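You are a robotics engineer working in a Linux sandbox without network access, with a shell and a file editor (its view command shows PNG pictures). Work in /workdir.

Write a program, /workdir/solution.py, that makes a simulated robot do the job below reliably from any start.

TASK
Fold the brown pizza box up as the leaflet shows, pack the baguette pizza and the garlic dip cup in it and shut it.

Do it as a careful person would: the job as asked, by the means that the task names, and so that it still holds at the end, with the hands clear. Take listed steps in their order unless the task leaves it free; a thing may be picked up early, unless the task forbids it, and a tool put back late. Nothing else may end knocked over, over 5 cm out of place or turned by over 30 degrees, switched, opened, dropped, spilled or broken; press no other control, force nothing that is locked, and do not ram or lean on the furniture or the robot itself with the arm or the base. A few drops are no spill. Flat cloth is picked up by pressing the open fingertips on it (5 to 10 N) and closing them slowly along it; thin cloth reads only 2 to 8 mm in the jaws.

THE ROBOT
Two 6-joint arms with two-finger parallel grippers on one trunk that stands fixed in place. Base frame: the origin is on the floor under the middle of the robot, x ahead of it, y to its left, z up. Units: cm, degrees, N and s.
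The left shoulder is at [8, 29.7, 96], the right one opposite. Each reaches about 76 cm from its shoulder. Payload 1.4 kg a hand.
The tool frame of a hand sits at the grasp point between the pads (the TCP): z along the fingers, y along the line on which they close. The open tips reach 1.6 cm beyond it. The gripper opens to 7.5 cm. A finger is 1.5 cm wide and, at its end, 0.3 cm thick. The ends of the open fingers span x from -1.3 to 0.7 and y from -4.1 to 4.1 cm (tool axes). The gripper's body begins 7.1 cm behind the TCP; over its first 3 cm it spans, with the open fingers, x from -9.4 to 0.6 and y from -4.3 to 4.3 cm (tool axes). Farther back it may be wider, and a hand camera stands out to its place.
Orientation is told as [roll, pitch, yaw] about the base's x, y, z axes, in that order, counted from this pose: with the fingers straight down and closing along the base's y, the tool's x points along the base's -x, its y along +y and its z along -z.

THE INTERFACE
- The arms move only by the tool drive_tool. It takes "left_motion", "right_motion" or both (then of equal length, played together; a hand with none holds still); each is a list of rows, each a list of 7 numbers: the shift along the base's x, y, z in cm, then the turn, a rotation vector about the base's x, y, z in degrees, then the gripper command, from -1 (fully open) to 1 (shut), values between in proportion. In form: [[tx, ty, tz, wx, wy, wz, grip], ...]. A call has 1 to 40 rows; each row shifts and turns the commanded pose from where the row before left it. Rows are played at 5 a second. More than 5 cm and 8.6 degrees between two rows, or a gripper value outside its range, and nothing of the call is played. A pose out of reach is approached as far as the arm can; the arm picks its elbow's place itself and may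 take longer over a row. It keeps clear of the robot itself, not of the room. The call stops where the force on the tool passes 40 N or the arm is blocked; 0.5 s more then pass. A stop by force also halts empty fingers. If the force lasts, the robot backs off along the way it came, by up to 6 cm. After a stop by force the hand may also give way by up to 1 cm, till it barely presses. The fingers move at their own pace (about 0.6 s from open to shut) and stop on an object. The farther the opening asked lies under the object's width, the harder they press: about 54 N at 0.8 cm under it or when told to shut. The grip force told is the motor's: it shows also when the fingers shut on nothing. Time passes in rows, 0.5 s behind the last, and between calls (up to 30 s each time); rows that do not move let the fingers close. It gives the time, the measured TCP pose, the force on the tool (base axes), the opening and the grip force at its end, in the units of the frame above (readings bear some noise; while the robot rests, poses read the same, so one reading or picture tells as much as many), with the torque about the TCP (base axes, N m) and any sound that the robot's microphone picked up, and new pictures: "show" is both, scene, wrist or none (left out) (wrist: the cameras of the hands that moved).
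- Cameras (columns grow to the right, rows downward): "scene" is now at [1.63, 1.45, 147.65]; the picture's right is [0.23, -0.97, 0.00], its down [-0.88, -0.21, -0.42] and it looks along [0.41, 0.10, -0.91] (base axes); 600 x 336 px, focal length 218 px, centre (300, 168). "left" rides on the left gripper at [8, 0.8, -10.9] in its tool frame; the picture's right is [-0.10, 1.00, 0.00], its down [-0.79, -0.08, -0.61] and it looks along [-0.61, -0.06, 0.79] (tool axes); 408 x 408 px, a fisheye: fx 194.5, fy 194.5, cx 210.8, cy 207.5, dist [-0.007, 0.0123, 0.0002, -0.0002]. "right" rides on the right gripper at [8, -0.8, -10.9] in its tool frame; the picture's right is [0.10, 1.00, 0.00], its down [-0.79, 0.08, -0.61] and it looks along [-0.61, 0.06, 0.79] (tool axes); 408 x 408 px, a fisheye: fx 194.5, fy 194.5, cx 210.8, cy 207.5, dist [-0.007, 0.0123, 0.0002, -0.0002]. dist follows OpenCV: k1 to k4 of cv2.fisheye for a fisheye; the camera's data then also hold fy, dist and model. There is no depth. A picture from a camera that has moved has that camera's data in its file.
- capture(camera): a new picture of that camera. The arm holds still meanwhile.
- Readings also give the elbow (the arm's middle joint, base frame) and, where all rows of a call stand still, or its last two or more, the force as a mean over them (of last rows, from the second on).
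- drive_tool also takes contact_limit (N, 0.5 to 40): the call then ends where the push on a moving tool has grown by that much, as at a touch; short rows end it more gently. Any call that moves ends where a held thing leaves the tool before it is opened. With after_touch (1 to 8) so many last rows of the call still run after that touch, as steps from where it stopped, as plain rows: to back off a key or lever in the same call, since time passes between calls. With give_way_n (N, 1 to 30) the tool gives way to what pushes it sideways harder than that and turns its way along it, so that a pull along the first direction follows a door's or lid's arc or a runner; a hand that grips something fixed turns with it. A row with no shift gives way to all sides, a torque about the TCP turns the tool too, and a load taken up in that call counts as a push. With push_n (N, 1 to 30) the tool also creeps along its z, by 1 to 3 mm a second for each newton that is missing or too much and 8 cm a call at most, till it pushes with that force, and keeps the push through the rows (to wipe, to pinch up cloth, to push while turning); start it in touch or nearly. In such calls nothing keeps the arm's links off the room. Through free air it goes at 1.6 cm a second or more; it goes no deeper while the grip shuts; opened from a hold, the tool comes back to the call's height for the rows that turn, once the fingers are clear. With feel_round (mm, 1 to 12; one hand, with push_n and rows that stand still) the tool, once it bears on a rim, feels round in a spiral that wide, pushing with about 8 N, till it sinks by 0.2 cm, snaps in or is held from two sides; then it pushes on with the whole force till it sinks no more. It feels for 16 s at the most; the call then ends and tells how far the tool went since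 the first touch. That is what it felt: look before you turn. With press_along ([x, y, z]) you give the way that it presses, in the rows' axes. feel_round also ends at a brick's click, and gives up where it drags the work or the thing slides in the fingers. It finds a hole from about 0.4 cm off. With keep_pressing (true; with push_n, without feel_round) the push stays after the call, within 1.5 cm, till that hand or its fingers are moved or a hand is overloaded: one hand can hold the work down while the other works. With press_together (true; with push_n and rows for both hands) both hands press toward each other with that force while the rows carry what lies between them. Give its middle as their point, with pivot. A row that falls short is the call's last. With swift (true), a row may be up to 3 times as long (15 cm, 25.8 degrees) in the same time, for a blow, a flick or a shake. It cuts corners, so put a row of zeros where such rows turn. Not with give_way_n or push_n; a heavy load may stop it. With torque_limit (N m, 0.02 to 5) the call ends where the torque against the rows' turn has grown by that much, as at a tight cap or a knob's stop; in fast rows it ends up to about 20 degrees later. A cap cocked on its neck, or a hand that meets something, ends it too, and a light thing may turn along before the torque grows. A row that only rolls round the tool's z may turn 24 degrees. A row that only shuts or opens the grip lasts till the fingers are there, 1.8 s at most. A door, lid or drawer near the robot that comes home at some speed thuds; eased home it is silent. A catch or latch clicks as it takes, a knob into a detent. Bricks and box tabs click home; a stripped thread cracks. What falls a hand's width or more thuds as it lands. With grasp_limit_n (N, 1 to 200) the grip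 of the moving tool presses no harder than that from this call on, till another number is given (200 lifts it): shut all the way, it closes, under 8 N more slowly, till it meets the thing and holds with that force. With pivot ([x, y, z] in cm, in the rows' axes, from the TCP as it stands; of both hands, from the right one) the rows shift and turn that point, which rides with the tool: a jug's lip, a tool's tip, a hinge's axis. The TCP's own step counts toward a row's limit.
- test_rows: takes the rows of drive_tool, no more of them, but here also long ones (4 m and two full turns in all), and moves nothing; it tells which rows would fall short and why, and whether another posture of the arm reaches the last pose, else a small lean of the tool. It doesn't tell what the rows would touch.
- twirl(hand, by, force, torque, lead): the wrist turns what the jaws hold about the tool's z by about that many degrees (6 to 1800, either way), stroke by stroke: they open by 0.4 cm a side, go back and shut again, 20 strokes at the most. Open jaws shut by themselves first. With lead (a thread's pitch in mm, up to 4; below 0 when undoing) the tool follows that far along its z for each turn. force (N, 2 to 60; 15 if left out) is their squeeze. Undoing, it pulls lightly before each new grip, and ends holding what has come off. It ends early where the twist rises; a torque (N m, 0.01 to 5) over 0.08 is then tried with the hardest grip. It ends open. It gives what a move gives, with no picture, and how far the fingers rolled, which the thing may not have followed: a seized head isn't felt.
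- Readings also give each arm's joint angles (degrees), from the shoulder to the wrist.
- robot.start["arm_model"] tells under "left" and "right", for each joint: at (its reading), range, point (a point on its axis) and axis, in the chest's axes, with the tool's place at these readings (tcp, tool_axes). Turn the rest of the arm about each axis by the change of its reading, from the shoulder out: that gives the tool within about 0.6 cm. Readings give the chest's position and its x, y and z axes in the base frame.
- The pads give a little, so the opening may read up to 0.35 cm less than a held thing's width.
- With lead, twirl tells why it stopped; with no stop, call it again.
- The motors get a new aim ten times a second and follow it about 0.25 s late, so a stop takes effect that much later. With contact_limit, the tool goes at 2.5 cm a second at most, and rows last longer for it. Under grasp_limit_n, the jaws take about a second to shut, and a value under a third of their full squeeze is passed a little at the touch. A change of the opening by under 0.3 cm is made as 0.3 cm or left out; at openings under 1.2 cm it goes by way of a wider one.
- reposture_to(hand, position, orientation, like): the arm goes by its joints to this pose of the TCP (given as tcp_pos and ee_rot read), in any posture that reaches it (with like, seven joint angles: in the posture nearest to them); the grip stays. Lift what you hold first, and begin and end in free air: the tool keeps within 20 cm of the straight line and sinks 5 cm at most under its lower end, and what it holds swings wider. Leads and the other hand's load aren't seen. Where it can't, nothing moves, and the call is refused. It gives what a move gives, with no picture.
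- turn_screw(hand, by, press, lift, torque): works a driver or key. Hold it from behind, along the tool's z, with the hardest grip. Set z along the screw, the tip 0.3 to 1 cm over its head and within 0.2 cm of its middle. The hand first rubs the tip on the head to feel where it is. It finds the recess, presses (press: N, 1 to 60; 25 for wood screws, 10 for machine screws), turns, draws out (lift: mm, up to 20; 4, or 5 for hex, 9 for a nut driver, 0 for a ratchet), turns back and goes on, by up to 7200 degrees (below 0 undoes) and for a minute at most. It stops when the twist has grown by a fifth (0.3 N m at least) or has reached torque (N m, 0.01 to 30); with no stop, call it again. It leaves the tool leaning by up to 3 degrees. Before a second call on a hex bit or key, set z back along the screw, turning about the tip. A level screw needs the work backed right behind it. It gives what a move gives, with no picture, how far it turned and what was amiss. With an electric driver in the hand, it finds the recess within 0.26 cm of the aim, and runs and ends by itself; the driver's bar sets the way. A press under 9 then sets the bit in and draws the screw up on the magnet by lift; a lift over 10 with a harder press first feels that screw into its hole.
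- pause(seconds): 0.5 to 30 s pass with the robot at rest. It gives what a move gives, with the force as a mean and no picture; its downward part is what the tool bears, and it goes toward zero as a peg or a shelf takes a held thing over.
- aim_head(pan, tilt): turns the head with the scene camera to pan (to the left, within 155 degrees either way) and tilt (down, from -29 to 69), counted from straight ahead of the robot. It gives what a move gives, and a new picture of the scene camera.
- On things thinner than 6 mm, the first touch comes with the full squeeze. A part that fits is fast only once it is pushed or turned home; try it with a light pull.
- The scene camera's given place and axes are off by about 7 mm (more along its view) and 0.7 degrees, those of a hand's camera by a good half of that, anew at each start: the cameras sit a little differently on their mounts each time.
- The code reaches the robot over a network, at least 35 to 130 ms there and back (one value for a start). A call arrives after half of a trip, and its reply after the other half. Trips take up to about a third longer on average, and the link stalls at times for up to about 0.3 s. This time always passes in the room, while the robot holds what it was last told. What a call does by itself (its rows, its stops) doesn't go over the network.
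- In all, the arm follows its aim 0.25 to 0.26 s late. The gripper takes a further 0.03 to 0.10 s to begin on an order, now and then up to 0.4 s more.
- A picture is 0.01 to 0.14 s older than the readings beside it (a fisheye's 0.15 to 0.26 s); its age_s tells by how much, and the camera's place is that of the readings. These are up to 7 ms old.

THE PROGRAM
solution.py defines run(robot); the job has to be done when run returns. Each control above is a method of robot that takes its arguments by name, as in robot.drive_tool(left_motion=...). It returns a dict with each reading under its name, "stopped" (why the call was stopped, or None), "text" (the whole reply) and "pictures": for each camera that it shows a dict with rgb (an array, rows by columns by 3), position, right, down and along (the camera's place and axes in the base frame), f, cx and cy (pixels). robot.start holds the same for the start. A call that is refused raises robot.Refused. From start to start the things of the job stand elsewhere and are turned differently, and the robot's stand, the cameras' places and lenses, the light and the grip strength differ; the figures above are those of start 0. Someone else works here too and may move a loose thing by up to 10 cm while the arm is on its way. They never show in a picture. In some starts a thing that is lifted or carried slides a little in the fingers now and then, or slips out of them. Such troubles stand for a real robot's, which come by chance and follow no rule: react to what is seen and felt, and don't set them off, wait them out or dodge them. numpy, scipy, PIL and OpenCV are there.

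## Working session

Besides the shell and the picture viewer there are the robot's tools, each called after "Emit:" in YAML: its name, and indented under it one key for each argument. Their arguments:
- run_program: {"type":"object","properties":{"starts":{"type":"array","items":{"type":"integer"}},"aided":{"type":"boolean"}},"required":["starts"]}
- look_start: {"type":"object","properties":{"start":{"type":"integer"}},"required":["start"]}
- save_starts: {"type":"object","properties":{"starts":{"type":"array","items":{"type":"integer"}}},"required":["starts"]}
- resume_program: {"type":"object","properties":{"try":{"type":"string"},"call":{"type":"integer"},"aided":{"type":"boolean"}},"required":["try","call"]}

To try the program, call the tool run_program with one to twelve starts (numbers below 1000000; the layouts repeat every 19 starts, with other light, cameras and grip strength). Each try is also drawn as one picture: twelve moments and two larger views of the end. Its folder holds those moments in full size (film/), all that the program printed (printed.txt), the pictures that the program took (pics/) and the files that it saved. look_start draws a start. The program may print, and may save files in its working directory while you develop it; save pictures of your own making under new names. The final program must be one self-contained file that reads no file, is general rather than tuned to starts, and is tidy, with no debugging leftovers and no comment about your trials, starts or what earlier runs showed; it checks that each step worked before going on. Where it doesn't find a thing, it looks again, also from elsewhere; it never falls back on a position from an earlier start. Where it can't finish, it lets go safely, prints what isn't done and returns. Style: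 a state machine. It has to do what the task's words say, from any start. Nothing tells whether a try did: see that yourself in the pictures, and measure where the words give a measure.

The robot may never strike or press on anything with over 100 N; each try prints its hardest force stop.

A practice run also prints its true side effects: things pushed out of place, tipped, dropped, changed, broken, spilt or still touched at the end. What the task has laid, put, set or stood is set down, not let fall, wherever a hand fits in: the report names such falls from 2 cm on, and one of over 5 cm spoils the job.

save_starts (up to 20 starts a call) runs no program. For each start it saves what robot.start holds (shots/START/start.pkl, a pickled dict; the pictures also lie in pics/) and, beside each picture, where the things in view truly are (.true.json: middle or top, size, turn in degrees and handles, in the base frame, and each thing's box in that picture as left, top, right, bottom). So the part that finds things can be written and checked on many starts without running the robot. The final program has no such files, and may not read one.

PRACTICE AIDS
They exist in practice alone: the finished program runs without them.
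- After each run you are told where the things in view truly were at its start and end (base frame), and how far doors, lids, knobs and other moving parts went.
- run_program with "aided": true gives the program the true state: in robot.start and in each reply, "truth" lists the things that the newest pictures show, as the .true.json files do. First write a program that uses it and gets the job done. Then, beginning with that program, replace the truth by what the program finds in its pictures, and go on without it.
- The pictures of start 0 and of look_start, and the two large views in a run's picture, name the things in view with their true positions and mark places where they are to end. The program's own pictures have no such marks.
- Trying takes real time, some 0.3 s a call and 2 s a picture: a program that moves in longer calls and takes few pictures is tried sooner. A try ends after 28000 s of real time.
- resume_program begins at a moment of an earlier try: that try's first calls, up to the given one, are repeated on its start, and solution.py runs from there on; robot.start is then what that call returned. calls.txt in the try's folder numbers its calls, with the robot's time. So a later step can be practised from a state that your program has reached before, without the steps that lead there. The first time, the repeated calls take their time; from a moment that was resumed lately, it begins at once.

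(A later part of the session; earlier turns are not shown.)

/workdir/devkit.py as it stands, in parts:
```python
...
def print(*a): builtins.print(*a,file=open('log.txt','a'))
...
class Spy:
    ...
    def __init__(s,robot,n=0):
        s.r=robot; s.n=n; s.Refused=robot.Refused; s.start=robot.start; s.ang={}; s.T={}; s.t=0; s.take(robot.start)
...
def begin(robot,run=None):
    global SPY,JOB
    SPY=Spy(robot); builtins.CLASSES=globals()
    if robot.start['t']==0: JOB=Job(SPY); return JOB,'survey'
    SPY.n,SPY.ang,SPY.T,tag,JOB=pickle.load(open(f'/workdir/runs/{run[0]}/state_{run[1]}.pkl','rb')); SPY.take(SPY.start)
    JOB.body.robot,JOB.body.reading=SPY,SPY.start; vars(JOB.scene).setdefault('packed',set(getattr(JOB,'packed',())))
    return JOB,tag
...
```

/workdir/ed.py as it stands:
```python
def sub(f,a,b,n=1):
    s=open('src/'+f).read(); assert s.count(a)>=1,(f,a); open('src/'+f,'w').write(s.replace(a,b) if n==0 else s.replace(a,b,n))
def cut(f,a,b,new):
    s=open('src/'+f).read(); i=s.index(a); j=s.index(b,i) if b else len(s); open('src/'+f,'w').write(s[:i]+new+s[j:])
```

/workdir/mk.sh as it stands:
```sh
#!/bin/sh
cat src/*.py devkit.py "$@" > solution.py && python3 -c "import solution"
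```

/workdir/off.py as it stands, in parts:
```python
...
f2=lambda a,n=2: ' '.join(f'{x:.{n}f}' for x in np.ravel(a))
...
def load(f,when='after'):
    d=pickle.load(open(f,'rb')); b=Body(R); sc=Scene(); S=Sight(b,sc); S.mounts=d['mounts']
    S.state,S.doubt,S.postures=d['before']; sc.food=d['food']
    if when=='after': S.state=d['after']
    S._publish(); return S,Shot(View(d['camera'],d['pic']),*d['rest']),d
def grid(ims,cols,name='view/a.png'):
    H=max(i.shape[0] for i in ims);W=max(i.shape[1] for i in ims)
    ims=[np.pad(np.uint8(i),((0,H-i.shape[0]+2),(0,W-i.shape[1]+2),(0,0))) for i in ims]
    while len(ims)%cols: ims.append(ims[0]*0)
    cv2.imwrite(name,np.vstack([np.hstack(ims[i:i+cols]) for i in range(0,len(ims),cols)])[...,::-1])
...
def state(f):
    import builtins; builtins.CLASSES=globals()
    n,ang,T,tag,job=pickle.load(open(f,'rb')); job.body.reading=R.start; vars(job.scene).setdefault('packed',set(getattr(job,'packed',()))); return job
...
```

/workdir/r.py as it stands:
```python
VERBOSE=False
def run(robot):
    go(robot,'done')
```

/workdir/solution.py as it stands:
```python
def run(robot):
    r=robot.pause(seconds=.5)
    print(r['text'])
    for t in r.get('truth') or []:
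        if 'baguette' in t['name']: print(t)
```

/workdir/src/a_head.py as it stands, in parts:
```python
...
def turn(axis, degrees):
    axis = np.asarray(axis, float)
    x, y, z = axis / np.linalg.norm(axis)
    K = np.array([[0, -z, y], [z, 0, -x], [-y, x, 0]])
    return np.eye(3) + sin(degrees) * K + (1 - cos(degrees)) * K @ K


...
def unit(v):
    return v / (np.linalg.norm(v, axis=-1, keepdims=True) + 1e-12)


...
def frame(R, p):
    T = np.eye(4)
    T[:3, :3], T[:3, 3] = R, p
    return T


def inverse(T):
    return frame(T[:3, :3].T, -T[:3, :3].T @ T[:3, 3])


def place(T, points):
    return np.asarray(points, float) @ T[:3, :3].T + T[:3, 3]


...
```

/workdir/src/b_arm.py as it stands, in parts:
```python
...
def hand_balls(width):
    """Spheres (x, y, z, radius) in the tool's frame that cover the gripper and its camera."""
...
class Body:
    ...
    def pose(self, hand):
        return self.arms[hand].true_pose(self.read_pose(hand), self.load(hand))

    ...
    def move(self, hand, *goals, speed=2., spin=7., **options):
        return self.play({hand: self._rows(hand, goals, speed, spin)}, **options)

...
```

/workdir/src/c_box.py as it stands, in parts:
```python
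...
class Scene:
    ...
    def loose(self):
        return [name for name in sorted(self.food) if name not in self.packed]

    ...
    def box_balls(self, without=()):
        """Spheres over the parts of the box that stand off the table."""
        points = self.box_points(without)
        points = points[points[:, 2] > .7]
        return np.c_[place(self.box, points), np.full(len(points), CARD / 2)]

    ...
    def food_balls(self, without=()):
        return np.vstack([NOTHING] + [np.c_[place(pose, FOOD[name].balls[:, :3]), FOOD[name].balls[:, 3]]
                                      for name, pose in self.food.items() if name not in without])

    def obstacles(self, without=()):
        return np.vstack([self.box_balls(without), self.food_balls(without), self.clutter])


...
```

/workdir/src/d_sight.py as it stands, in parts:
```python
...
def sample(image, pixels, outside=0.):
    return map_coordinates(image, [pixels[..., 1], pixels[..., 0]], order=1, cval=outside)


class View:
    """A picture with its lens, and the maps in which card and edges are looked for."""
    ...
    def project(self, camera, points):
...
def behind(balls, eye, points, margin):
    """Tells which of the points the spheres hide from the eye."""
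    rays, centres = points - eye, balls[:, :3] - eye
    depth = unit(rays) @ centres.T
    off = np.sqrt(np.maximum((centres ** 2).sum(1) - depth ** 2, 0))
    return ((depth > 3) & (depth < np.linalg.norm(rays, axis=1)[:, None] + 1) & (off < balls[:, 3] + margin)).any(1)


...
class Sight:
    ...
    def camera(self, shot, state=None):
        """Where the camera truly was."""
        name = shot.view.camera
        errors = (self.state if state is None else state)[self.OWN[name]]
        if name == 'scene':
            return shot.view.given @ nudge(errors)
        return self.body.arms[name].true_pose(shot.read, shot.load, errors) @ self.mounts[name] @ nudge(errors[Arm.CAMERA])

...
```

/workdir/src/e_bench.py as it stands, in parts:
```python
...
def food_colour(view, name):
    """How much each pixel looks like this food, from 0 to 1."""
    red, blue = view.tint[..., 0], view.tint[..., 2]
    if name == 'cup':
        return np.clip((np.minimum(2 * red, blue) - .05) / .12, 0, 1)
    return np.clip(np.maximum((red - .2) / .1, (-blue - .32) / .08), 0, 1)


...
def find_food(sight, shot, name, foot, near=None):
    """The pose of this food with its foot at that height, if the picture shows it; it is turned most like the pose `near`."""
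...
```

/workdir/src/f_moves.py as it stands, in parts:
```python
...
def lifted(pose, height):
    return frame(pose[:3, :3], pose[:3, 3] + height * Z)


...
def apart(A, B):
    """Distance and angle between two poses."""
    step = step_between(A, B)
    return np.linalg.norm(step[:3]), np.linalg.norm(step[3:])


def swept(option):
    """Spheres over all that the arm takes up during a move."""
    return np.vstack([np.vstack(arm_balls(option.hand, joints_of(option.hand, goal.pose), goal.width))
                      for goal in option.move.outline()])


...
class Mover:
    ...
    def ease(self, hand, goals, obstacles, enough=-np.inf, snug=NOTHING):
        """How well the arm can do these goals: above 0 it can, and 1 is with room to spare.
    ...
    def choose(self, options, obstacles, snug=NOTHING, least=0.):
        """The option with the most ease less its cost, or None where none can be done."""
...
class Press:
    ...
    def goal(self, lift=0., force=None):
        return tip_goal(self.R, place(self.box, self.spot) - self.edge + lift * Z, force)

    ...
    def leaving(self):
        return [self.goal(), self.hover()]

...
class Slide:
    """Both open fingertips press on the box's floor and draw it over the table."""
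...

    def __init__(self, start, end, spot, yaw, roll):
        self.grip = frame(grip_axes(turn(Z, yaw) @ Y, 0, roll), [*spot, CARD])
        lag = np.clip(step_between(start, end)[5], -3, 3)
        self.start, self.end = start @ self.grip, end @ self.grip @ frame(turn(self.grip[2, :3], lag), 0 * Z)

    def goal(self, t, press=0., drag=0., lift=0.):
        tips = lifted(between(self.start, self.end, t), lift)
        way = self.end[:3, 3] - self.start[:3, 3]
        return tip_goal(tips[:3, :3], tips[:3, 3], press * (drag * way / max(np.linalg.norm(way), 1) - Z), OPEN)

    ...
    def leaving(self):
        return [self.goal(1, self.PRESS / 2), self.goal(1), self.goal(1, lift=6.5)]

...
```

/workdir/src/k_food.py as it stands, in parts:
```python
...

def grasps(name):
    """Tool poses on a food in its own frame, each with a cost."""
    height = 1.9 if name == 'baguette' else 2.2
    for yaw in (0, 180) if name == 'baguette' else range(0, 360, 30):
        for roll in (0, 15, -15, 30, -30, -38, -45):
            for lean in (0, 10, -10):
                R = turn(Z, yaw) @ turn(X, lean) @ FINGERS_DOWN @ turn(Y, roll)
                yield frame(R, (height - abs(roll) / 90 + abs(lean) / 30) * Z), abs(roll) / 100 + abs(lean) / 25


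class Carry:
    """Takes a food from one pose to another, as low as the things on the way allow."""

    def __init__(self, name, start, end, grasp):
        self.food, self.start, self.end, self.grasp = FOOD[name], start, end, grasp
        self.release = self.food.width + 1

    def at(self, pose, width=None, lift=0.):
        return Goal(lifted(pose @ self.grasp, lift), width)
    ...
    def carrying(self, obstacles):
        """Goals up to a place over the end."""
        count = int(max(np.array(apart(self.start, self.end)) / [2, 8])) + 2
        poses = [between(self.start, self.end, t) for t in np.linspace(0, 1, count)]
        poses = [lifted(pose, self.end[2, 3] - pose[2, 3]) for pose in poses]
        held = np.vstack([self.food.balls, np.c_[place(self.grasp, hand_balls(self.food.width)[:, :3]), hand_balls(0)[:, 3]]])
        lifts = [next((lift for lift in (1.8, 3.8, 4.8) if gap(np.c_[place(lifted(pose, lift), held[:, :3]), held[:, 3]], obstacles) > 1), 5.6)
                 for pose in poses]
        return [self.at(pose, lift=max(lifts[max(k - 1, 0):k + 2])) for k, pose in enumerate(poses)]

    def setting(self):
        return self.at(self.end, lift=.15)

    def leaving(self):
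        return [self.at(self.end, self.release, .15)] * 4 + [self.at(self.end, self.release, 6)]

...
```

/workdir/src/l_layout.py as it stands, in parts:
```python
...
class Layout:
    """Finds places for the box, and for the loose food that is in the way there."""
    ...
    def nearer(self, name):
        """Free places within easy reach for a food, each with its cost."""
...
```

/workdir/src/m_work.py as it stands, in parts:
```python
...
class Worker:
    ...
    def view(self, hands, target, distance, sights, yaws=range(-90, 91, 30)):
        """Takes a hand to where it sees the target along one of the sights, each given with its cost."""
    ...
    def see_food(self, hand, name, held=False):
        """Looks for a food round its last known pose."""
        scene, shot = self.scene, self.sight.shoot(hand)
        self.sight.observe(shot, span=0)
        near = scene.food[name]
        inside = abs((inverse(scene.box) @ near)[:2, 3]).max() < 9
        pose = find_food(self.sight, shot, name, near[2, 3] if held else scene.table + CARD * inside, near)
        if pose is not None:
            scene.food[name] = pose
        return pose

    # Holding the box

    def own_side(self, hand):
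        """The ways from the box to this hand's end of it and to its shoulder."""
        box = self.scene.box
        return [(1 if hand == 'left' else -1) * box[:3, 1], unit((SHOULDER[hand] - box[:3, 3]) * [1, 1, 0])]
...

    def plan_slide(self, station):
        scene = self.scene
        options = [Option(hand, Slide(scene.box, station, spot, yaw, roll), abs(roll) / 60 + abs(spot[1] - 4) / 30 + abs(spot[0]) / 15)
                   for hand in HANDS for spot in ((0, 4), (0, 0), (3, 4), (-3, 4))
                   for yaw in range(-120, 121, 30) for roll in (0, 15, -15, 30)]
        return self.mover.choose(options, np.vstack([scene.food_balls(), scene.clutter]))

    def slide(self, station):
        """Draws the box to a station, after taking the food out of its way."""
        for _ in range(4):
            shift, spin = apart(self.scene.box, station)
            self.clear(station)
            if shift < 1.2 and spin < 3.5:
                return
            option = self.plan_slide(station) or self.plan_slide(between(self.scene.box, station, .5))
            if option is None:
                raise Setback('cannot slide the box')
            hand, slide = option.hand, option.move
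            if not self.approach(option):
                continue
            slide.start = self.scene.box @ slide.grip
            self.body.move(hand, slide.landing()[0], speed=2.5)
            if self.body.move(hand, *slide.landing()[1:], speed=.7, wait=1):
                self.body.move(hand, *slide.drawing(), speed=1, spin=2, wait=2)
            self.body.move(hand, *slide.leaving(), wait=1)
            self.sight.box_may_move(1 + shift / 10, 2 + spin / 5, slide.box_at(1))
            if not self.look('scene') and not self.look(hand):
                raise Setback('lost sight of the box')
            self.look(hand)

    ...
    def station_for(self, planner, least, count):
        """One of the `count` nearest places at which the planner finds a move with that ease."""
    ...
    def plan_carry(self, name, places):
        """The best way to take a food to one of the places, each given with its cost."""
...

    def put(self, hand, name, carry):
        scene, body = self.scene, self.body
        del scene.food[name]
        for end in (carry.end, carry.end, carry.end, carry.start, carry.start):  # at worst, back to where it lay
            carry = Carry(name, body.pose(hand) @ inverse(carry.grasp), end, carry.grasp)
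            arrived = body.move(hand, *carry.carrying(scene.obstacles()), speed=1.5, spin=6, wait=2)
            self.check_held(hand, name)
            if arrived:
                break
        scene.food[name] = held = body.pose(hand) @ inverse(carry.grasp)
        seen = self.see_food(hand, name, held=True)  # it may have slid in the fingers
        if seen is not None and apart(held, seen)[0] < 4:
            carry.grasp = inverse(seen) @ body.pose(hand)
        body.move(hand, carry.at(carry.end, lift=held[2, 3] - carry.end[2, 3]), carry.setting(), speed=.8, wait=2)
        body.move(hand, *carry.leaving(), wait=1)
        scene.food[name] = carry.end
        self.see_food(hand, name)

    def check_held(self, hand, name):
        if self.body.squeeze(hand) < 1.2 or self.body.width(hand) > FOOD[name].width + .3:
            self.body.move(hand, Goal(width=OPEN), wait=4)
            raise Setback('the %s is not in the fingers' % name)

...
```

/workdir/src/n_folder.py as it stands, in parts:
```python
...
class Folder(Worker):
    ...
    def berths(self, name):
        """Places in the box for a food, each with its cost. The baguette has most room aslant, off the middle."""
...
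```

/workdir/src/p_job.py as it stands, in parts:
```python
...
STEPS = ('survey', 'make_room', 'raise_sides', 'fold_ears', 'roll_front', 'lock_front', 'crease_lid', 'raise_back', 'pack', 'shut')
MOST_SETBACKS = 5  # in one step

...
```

```bash
cd /workdir && cat > t.py <<'E'
exec(open('off.py').read())
ims=[]
for n in (596,606,616,621,33):
    S,sh,d=load(f'runs/066_start12/shot_{n:04d}.pkl')
    name='cup' if n>33 else 'baguette'
    im=d['pic']['rgb']; c=food_colour(sh.view,name)*sh.view.clear
    ims.append(np.vstack([im[130:330,110:310],np.uint8(255*np.dstack([c,sh.view.clear*.5,c]))[130:330,110:310]]))
grid(ims,5)
im=cv2.imread('view/a.png'); cv2.imwrite('view/a.png',cv2.resize(im,None,fx=1.5,fy=1.5))
E
python3 t.py
```

```text
(no output)
```

View /workdir/view/a.png

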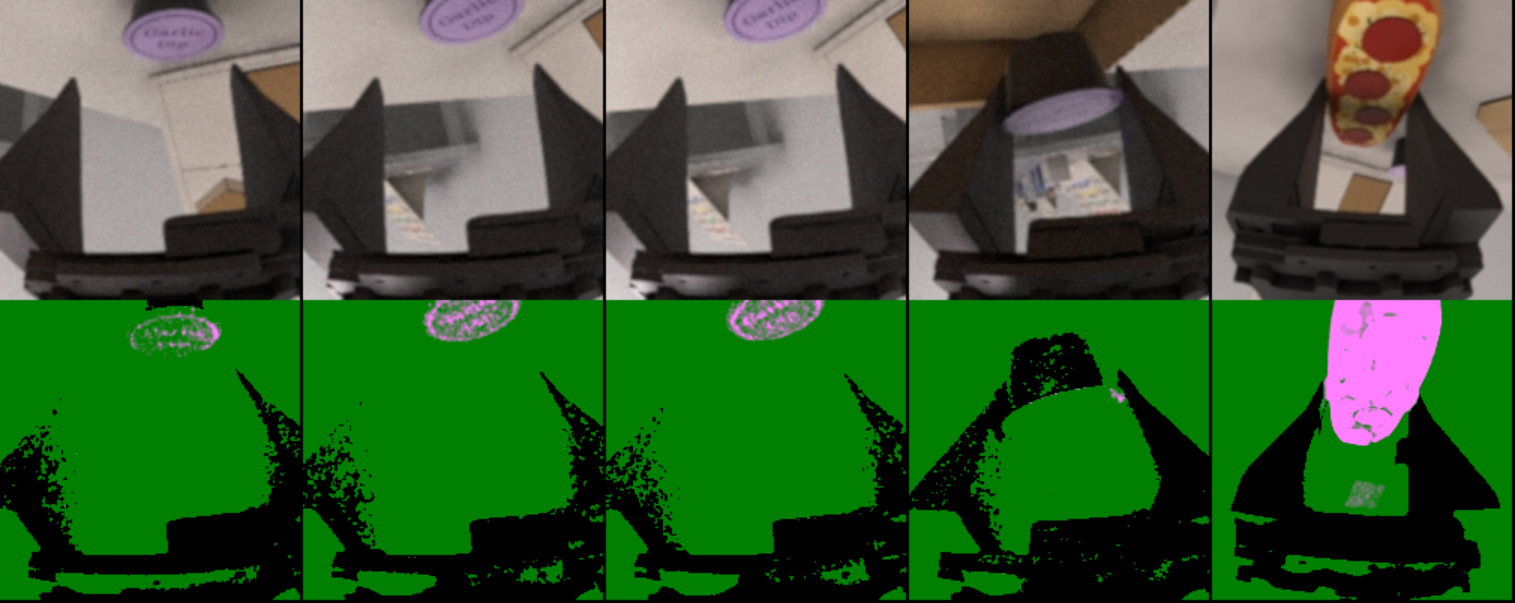

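```bash
cd /workdir && cat > t.py <<'E'
exec(open('off.py').read())
import collections
res=collections.defaultdict(list)
fs=sorted(glob.glob('runs/066_*/shot_*.pkl'))
for f in fs[::2]:
    d=pickle.load(open(f,'rb'))
    c=d['T'].get('garlic dip cup')
    if not c: continue
    S,sh,d=load(f); cam=S.camera(sh); p=np.array([*c['centre'][:2],c['centre'][2]+1.45])
    pts=p+np.array([(r*cos(a),r*sin(a),0) for r in (.6,1.2,1.8) for a in range(0,360,30)])
    if place(inverse(cam),p)[2]<5 or behind(sh.hiding,cam[:3,3],pts,1).any(): continue
    px=sh.view.project(cam,pts)
    if sample(np.float32(sh.view.inside),px).min()<.9: continue
    t=[np.median(sample(sh.view.tint[...,k],px)) for k in (0,2)]
    res[f.split('/')[1],d['camera']].append(t+[np.median(sample(sh.view.light,px))])
for k,v in res.items():
    v=np.array(v); print(k,len(v),'red',f2(np.percentile(v[:,0],[10,50,90])),'blue',f2(np.percentile(v[:,1],[10,50,90])),'L',f2(np.median(v[:,2])))
E
python3 t.py
```

```text
('066_start1', 'scene') 1 red 0.11 0.11 0.11 blue 0.22 0.22 0.22 L 5.06
('066_start1', 'left') 19 red 0.05 0.07 0.11 blue 0.11 0.16 0.23 L 5.27
('066_start1', 'right') 7 red 0.10 0.12 0.13 blue 0.19 0.23 0.26 L 5.26
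('066_start12', 'left') 21 red 0.05 0.09 0.13 blue 0.15 0.24 0.31 L 5.17
('066_start12', 'right') 5 red 0.11 0.12 0.13 blue 0.21 0.24 0.25 L 5.08
('066_start12', 'scene') 5 red 0.13 0.14 0.14 blue 0.26 0.27 0.27 L 5.17
('066_start14', 'scene') 3 red 0.13 0.13 0.13 blue 0.23 0.23 0.23 L 5.32
('066_start14', 'left') 23 red 0.07 0.10 0.12 blue 0.10 0.18 0.21 L 5.34
('066_start14', 'right') 4 red 0.08 0.11 0.12 blue 0.14 0.23 0.24 L 5.29
('066_start2', 'left') 21 red 0.06 0.07 0.09 blue 0.12 0.19 0.24 L 5.40
('066_start2', 'scene') 6 red 0.11 0.11 0.12 blue 0.22 0.22 0.22 L 5.32
('066_start2', 'right') 1 red 0.09 0.09 0.09 blue 0.19 0.19 0.19 L 5.14
('066_start4', 'right') 8 red 0.08 0.10 0.12 blue 0.23 0.25 0.27 L 5.19
('066_start4', 'scene') 4 red 0.13 0.13 0.13 blue 0.26 0.27 0.27 L 5.10
('066_start4', 'left') 27 red 0.06 0.07 0.11 blue 0.14 0.24 0.29 L 5.19
('066_start9', 'left') 25 red 0.04 0.07 0.10 blue 0.13 0.22 0.26 L 5.07
('066_start9', 'scene') 2 red 0.13 0.13 0.13 blue 0.24 0.24 0.25 L 5.25
('066_start9', 'right') 4 red 0.11 0.12 0.13 blue 0.24 0.25 0.26 L 5.24
```

```bash
cd /workdir && cat > t.py <<'E'
exec(open('off.py').read())
out=[]
for k in range(59):
    st=pickle.load(open(f'shots/{k}/start.pkl','rb'))
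    for cam in HANDS:
        v=View(cam,st['pictures'][cam]); m=(v.clear>0)&(v.card<.5)&(v.light>np.percentile(v.light,60))&(v.busy<.02)
        out.append([np.median(v.tint[...,0][m]),np.median(v.tint[...,2][m]),np.std(v.tint[...,2][m])])
out=np.array(out)
for j in range(3): print(f2(np.percentile(out[:,j],[0,5,25,50,75,95,100])))
print(np.corrcoef(out[:,0],out[:,1])[0,1])
E
python3 t.py
```

```text
-0.04 -0.03 -0.02 -0.02 -0.01 -0.00 0.01
-0.05 -0.04 -0.03 -0.03 -0.02 -0.01 0.02
0.01 0.01 0.01 0.01 0.02 0.02 0.03
-0.7769314045705175
```

```bash
cd /workdir && cat > t.py <<'E'
exec(open('off.py').read())
old=food_colour
def new(view,name):
    if name!='cup': return old(view,name)
    return np.clip((np.minimum(view.tint[...,0]+.07,view.tint[...,2])-.04)/.07,0,1)
import re
tot={}
for run in sorted(glob.glob('runs/06[1-6]_*')):
    try: log=open(run+'/log.txt').read()
    except: continue
    for n,held,tr in re.findall(r'#(\d+) food cup (\S*).* true (\S+ \S+ \S+)',log):
        f=f'{run}/shot_{int(n):04d}.pkl'
        try: S,sh,d=load(f)
        except Exception as e: continue
        p=np.array(tr.split(),float); near=frame(np.eye(3),[p[0],p[1],p[2]-1.45+S.scene.table-74]); o=[]
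        for food_colour in (old,new):
            r=find_food(S,sh,'cup',near[2,3],near); o.append('None' if r is None else f2(r[:2,3]-p[:2],1))
        print(run[5:],n,held[:4],o)
E
python3 t.py
```

```text
064_start0 514  ['-0.3 -0.1', '-0.2 -0.1']
064_start0 517  ['-0.1 0.1', '-0.1 -0.1']
064_start0 522 {'he ['0.2 -0.1', '0.2 -0.1']
064_start0 525  ['0.1 -0.1', '0.1 -0.2']
064_start0 527  ['0.1 -0.2', '0.1 -0.2']
066_start1 540  ['0.7 0.3', '0.7 0.3']
066_start1 542  ['0.5 0.1', '0.6 0.1']
066_start1 547 {'he ['None', '0.1 0.9']
066_start1 550  ['0.9 0.2', '0.9 0.3']
066_start1 554  ['0.7 0.2', '0.7 0.2']
066_start12 593  ['-0.3 0.3', '-0.3 0.3']
066_start12 596  ['None', '1.1 0.6']
066_start12 604  ['-0.1 0.3', '0.1 0.3']
066_start12 606  ['None', '0.5 1.1']
066_start12 614  ['-0.1 0.3', '-0.1 0.3']
066_start12 616  ['0.3 1.1', '0.3 1.1']
066_start12 621 {'he ['None', 'None']
066_start12 624  ['0.5 -0.2', '0.5 -0.1']
066_start12 628  ['0.3 0.1', '0.3 0.1']
066_start14 524  ['-0.5 0.2', '-0.5 0.2']
066_start14 526  ['-0.5 0.2', '-0.5 0.1']
066_start14 531 {'he ['None', '-0.6 0.2']
066_start14 534  ['-0.5 0.1', '-0.3 0.1']
066_start14 538  ['-0.6 0.2', '-0.6 0.2']
066_start4 523  ['-0.1 -0.2', '0.1 -0.2']
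066_start4 530  ['0.2 0.1', '0.2 -0.1']
066_start4 538  ['0.1 0.2', '0.1 0.1']
066_start4 546  ['0.2 0.1', '0.2 0.1']
066_start4 554  ['0.1 0.2', '0.1 0.1']
066_start4 562  ['0.1 0.1', '0.1 0.1']
066_start9 552  ['-0.2 0.5', '-0.2 0.5']
066_start9 555  ['-0.2 0.3', '-0.2 0.3']
066_start9 560 {'he ['None', '-0.2 0.3']
066_start9 563  ['-0.2 0.3', '-0.2 0.3']
066_start9 568  ['-0.2 0.2', '-0.2 0.2']
```

```bash
cd /workdir && cat ed.py && cat > t.py <<'E'
exec(open('ed.py').read())
sub('e_bench',"np.clip((np.minimum(2 * red, blue) - .05) / .12, 0, 1)","np.clip((np.minimum(red + .07, blue) - .04) / .07, 0, 1)")
cut('k_food','def grasps','class Carry','''def grasps(name):
    """Tool poses on a food in its own frame, each with a cost. A far cup is taken flatly and short of its middle."""
    height = 1.9 if name == 'baguette' else 2.2
    usual = [(roll, 0) for roll in (0, 15, -15, 30, -30, -38, -45)]
    for yaw in (0, 180) if name == 'baguette' else range(0, 360, 20):
        for roll, short in usual + [(-45, 1.), (-50, 1.)]:
            for lean in (0, 10, -10):
                R = turn(Z, yaw) @ turn(X, lean) @ FINGERS_DOWN @ turn(Y, roll)
                at = (height - abs(roll) / 90 + abs(lean) / 30) * Z - short * turn(Z, yaw) @ X
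                yield frame(R, at), abs(roll) / 100 + abs(lean) / 25 + short / 2


''')
E
python3 t.py; sed -n 1,22p src/k_food.py
cat > t.py <<'E'
exec(open('off.py').read())
job=state('runs/066_start4/state_526.pkl'); sc=job.scene
for x in (64,66,67,68,69,70,71):
    o=[]
    for y in (-10,-5,0,2,5,10):
        p=frame(np.eye(3),[x,y,sc.table]); o.append(max(job.mover.ease(h,[Goal(p@g,OPEN),Goal(lifted(p@g,5),OPEN)],NOTHING) for h in HANDS for g,c in grasps('cup')))
    print(x,f2(o))
E
python3 t.py
```

```text
def sub(f,a,b,n=1):
    s=open('src/'+f).read(); assert s.count(a)>=1,(f,a); open('src/'+f,'w').write(s.replace(a,b) if n==0 else s.replace(a,b,n))
def cut(f,a,b,new):
    s=open('src/'+f).read(); i=s.index(a); j=s.index(b,i) if b else len(s); open('src/'+f,'w').write(s[:i]+new+s[j:])


# ---------------------------------------------------------------- carrying the food

def grasps(name):
    """Tool poses on a food in its own frame, each with a cost."""
    height = 1.9 if name == 'baguette' else 2.2
    for yaw in (0, 180) if name == 'baguette' else range(0, 360, 30):
        for roll in (0, 15, -15, 30, -30, -38, -45):
            for lean in (0, 10, -10):
                R = turn(Z, yaw) @ turn(X, lean) @ FINGERS_DOWN @ turn(Y, roll)
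                yield frame(R, (height - abs(roll) / 90 + abs(lean) / 30) * Z), abs(roll) / 100 + abs(lean) / 25


class Carry:
    """Takes a food from one pose to another, as low as the things on the way allow."""

    def __init__(self, name, start, end, grasp):
        self.food, self.start, self.end, self.grasp = FOOD[name], start, end, grasp
        self.release = self.food.width + 1

    def at(self, pose, width=None, lift=0.):
64 1.00 1.00 1.00 1.00 1.00 1.00
66 1.00 1.00 0.64 0.92 1.00 1.00
67 1.00 1.00 -0.75 -0.75 1.00 1.00
68 1.00 1.00 -0.75 -0.75 0.15 1.00
69 1.00 -0.23 -0.75 -0.75 -0.75 1.00
70 1.00 -0.75 -0.75 -0.75 -0.75 -0.28
71 -0.75 -0.75 -0.75 -0.75 -0.75 -0.75Traceback (most recent call last):
  File "/workdir/t.py", line 2, in <module>
    sub('e_bench',"np.clip((np.minimum(2 * red, blue) - .05) / .12, 0, 1)","np.clip((np.minimum(red + .07, blue) - .04) / .07, 0, 1)")
    ~~~^^^^^^^^^^^^^^^^^^^^^^^^^^^^^^^^^^^^^^^^^^^^^^^^^^^^^^^^^^^^^^^^^^^^^^^^^^^^^^^^^^^^^^^^^^^^^^^^^^^^^^^^^^^^^^^^^^^^^^^^^^^^^^^
  File "<string>", line 2, in sub
FileNotFoundError: [Errno 2] No such file or directory: 'src/e_bench'
```

```bash
cd /workdir && cat > ed.py <<'E'
import glob as _g
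def _f(f): return _g.glob('src/'+f+'*')[0]
def sub(f,a,b,n=1):
    s=open(_f(f)).read(); assert s.count(a)>=1,(f,a); open(_f(f),'w').write(s.replace(a,b) if n==0 else s.replace(a,b,n))
def cut(f,a,b,new):
    s=open(_f(f)).read(); i=s.index(a); j=s.index(b,i) if b else len(s); open(_f(f),'w').write(s[:i]+new+s[j:])
E
cp t.py t2.py; cat > t.py <<'E'
exec(open('ed.py').read())
sub('e_bench',"np.clip((np.minimum(2 * red, blue) - .05) / .12, 0, 1)","np.clip((np.minimum(red + .07, blue) - .04) / .07, 0, 1)")
cut('k_food','def grasps','class Carry','''def grasps(name):
    """Tool poses on a food in its own frame, each with a cost. A far cup is taken flatly and short of its middle."""
    height = 1.9 if name == 'baguette' else 2.2
    usual = [(roll, 0) for roll in (0, 15, -15, 30, -30, -38, -45)]
    for yaw in (0, 180) if name == 'baguette' else range(0, 360, 20):
        for roll, short in usual + [(-45, 1.), (-50, 1.)]:
            for lean in (0, 10, -10):
                R = turn(Z, yaw) @ turn(X, lean) @ FINGERS_DOWN @ turn(Y, roll)
                at = (height - abs(roll) / 90 + abs(lean) / 30) * Z - short * turn(Z, yaw) @ X
                yield frame(R, at), abs(roll) / 100 + abs(lean) / 25 + short / 2


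''')
E
python3 t.py; python3 t2.py
```

```text
64 1.00 1.00 1.00 1.00 1.00 1.00
66 1.00 1.00 1.00 1.00 1.00 1.00
67 1.00 1.00 1.00 1.00 1.00 1.00
68 1.00 1.00 0.31 0.31 1.00 1.00
69 1.00 1.00 0.31 0.31 0.31 1.00
70 1.00 0.31 -0.75 -0.75 0.31 1.00
71 1.00 0.31 -0.75 -0.75 -0.30 0.31
```

```bash
cd /workdir && cat > t.py <<'E'
exec(open('ed.py').read())
sub('f_moves',"""    def __init__(self, start, end, spot, yaw, roll):
        self.grip =""","""    def __init__(self, start, end, spot, yaw, roll, spread):
        self.spread, self.grip = spread,""")
sub('f_moves',"max(np.linalg.norm(way), 1) - Z), OPEN)","max(np.linalg.norm(way), 1) - Z), self.spread)")
sub('f_moves','''def swept(option):''','''def hand_at(goal):
    balls = hand_balls(goal.width)
    return np.c_[place(goal.pose, balls[:, :3]), balls[:, 3]]


def swept(option):''')
cut('m_work','    def plan_slide','    def slide(','''    def plan_slide(self, station):
        scene = self.scene
        aboard = np.vstack([scene.box_balls(), scene.food_balls(scene.loose())])
        spots = [(u, v) for u in (0, 3, -3, 5.5, -5.5) for v in (4, 0, -3, -5.5, 6)] if scene.packed else [(0, 4), (0, 0), (3, 4), (-3, 4)]
        slides = [(Slide(scene.box, station, (u, v), yaw, roll, spread), abs(roll) / 60 + abs(v - 4) / 30 + abs(u) / 15 + (OPEN - spread) / 5)
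                  for u, v in spots for yaw in range(-120, 121, 30) for roll in (0, 15, -15, 30) for spread in (OPEN, 3.5)]
        options = [Option(hand, slide, cost) for slide, cost in slides if gap(hand_at(slide.goal(0)), aboard) > .4 for hand in HANDS]
        return self.mover.choose(options, np.vstack([scene.food_balls(scene.packed), scene.clutter]))

''')
sub('m_work',"""        if pose is not None:
            scene.food[name] = pose
        return pose
""","""        if pose is not None:
            ray = unit(pose[:3, 3] - self.sight.camera(shot)[:3, 3])
            away = unit(ray * [1, 1, 0])
            farther = (pose - near)[:3, 3] @ away
            if abs(farther) < 2:  # a flat view tells the distance badly
                pose[:3, 3] -= farther * max(1 - (ray[2] / .6) ** 2, 0) * away
            scene.food[name] = pose
        return pose
""")
cut('m_work','    def put(','    def check_held','''    def put(self, hand, name, carry):
        scene, body, grasp, squeeze = self.scene, self.body, carry.grasp, self.body.squeeze(hand)
        del scene.food[name]
        for end in (carry.end, carry.end, carry.end, carry.start, carry.start):  # at worst, back to where it lay
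            carry = Carry(name, body.pose(hand) @ inverse(carry.grasp), end, carry.grasp)
            arrived = body.move(hand, *carry.carrying(scene.obstacles()), speed=1.5, spin=6, wait=2)
            self.check_held(hand, name)
            if body.squeeze(hand) < .6 * squeeze:  # it has slid down, and must not be pressed on to the floor
                carry.grasp = lifted(grasp, 1.2)
            if arrived:
                break
        scene.food[name] = held = body.pose(hand) @ inverse(carry.grasp)
        seen = self.see_food(hand, name, held=True)  # it may have slid along the fingers
        if seen is not None and apart(held, seen)[0] < 4:
            carry.grasp = inverse(seen) @ body.pose(hand)
        body.move(hand, carry.at(carry.end, lift=held[2, 3] - carry.end[2, 3]), carry.setting(), speed=.8, wait=2)
        body.move(hand, *carry.leaving(), wait=1)
        scene.food[name] = carry.end
        self.see_food(hand, name)

''')
sub('k_food',"""        return self.at(self.end, lift=.15)""","""        return self.at(self.end, lift=.35)""")
sub('k_food',"self.release, .15)] * 4","self.release, .35)] * 4")
sub('k_food',"""        held = np.vstack([self.food.balls, np.c_[place(self.grasp, hand_balls(self.food.width)[:, :3]), hand_balls(0)[:, 3]]])""",
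"""        held = np.vstack([self.food.balls, hand_at(Goal(self.grasp, self.food.width))])""")
sub('p_job',"MOST_SETBACKS = 5","MOST_SETBACKS = 7")
E
python3 t.py; sed -i 's/^    JOB.body.robot,JOB.body.reading=SPY,SPY.start;/    vars(JOB).setdefault("misses",Counter()); JOB.body.robot,JOB.body.reading=SPY,SPY.start;/' devkit.py
cat > t.py <<'E'
exec(open('off.py').read())
job=state('runs/066_start4/state_526.pkl'); sc=job.scene; job.body.reading=dict(R.start)
t=time.time(); o=job.plan_carry('cup',job.berths('cup')); print(o,time.time()-t)
o=job.plan_carry('cup',Layout(sc).nearer('cup')); print(o and (o.hand,f2(o.move.end[:2,3]),o.cost),time.time()-t)
f=sorted(glob.glob('runs/066_start12/state_*.pkl'),key=lambda s:int(s.split('_')[-1][:-4])); print(f)
job=state([x for x in f if '628' in x][0]); sc=job.scene; job.misses=Counter()
t=time.time(); st=job.station_for(job.plan_shut,.35,180); print(st,time.time()-t)
o=job.plan_slide(st); print(o and (o.hand,f2(o.move.grip[:2,3]),o.move.spread,o.cost),time.time()-t)
E
python3 t.py
```

```text
Option(hand='right', move=<__main__.Carry object at 0x7f883d8eda20>, cost=np.float64(2.0881227710562382)) 0.6110117435455322
('right', '55.00 1.80', np.float64(2.0686677667736824)) 3.1472771167755127
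['runs/066_start12/state_23.pkl', 'runs/066_start12/state_68.pkl', 'runs/066_start12/state_195.pkl', 'runs/066_start12/state_280.pkl', 'runs/066_start12/state_324.pkl', 'runs/066_start12/state_332.pkl', 'runs/066_start12/state_549.pkl', 'runs/066_start12/state_577.pkl', 'runs/066_start12/state_600.pkl', 'runs/066_start12/state_610.pkl', 'runs/066_start12/state_628.pkl', 'runs/066_start12/state_632.pkl', 'runs/066_start12/state_635.pkl', 'runs/066_start12/state_638.pkl', 'runs/066_start12/state_641.pkl', 'runs/066_start12/state_644.pkl']
[[ 0.9945219   0.10452846  0.         43.        ]
 [-0.10452846  0.9945219   0.          5.        ]
 [ 0.          0.          1.         74.02646539]
 [ 0.          0.          0.          1.        ]] 0.2137460708618164
('left', '3.00 6.00', 7.5, 0.26666666666666666) 1.0469908714294434
```

```bash
cd /workdir && cat > S <<'E'
#!/usr/bin/env python3
import sys,glob,re,os
run=sys.argv[1] if len(sys.argv)>1 else sorted(os.listdir('runs'))[-1][:3]
for d in sorted(glob.glob(f'runs/{run}_*'),key=lambda s:int(s.split('start')[1])):
    L=open(d+'/log.txt').read().split('\n'); out=[]; sliding=False; n=0; e=0
    for l in L:
        if l.startswith('SLIDE'): sliding=True
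        if l.startswith('  slid '): sliding=False
        n+=l.startswith('STROKE'); e+=l.startswith('EAR')
        if l.startswith('==='):
            sliding=False
            if n: out.append(f'{n}s'); n=0
        elif re.match(r'[a-z_]+: ',l) or l.startswith(('CRASH','Not done')): out.append('\n    '+l[:230])
        elif l.startswith('END'): out.append('\n    '+re.sub(r' (side|fear|bear|front|top|inner)\S*','',l))
        elif 'box moved' in l and not sliding:
            v=[abs(float(x)) for x in l.split()[3:]]
            if max(v[:2])>1.5 or v[2]>5: out.append('['+l.strip()+']')
        elif ' ! ' in l and 'heard: click' not in l and 'held thing' not in l: out.append('['+l.strip()[:60]+']')
    print(d[5:],' '.join(out))
E
chmod +x S; ./S 066 | cut -c1-330; ./mk.sh r.py
```

```text
066_start1 12s 2s 2s 14s [#509 box moved -0.5 -10.2 -2.0] 
    END t=1419 #574 back=88 wing-=90 lid=94 flap=86 wing+=90
066_start2 16s 2s 2s [#557 ! left hand out of reach, approached as far as the arm ] [#558 ! left hand out of reach, approached as far as the arm ] [#559 ! left hand out of reach, approached as far as the arm ] [#560 ! left hand out of reach, approached as far as the arm ] 
    crease_lid: the left hand does not get to its place 16s [#581 ! stopped in row 8 (left hand): the arm was blocked (ha] [#584 ! left hand out of reach, approached as far as the arm ] [#585 ! left hand out of reach, approached as far as the arm ] [#586 ! left hand out of reach, approached as far as the arm ] [#587 ! left hand 
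    crease_lid: the left hand does not get to its place [#588 ! left hand out of reach, approached as far as the arm ] 2s [#592 ! left hand out of reach, approached as far as the arm ] [#593 ! left hand out of reach, approached as far as the arm ] [#594 ! left hand out of reach, approached as far as the arm ] [#595 ! left hand o
    crease_lid: the left hand does not get to its place [#608 ! stopped in row 8 (left hand): the arm was blocked (ha] [#611 ! left hand out of reach, approached as far as the arm ] [#612 ! left hand out of reach, approached as far as the arm ] [#613 ! left hand out of reach, approached as far as the arm ] [#614 ! left hand out 
    crease_lid: the left hand does not get to its place [#615 ! left hand out of reach, approached as far as the arm ] 1s [#619 ! left hand out of reach, approached as far as the arm ] [#620 ! left hand out of reach, approached as far as the arm ] [#621 ! left hand out of reach, approached as far as the arm ] [#622 ! left hand o
    crease_lid: the left hand does not get to its place [#638 ! left hand out of reach, approached as far as the arm ] [#639 ! left hand out of reach, approached as far as the arm ] [#640 ! left hand out of reach, approached as far as the arm ] [#641 ! left hand out of reach, approached as far as the arm ] 
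    crease_lid: the left hand does not get to its place 
    Not done: crease_lid, raise_back, pack, shut 
    END t=1508 #642 back=-0 lid=0 wing-=0 flap=0 wing+=92
066_start4 11s 2s 3s 15s [#490 box moved -0.1 -10.5 -4.0] 
    pack: no way to carry the cup 
    pack: no way to carry the cup 
    pack: no way to carry the cup 
    pack: no way to carry the cup 
    pack: no way to carry the cup 
    pack: no way to carry the cup 
    Not done: pack, shut 
    END t=1414 #564 back=38 wing-=92 lid=2 flap=65 wing+=90
066_start9 
    make_room: the baguette has been moved 13s 2s 3s 16s 
    END t=1474 #589 back=87 wing-=90 lid=95 flap=85 wing+=90
066_start12 12s 2s 2s 20s [#563 box moved -0.7 -10.2 1.0] [#576 box moved -0.7 -5.0 -1.0] 
    pack: the cup has been moved 
    pack: the cup has been moved 
    shut: cannot slide the box 
    shut: cannot slide the box 
    shut: cannot slide the box 
    shut: cannot slide the box 
    shut: cannot slide the box 
    shut: cannot slide the box 
    Not done: shut 
    END t=1569 #645 back=34 wing-=91 lid=3 wing+=89 flap=65
066_start14 [#141 ! stopped in row 5 (left hand): the force on the tool p] 13s 2s 2s [#375 ! left hand out of reach, approached as far as the arm ] [#376 ! left hand out of reach, approached as far as the arm ] [#377 ! left hand out of reach, approached as far as the arm ] [#378 ! left hand out of reach, approached as far as the
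    crease_lid: the left hand does not get to its place 6s 9s [#493 box moved 0.1 -10.3 -3.0] 
    END t=1344 #558 back=89 wing-=89 lid=93 wing+=89 flap=87
```

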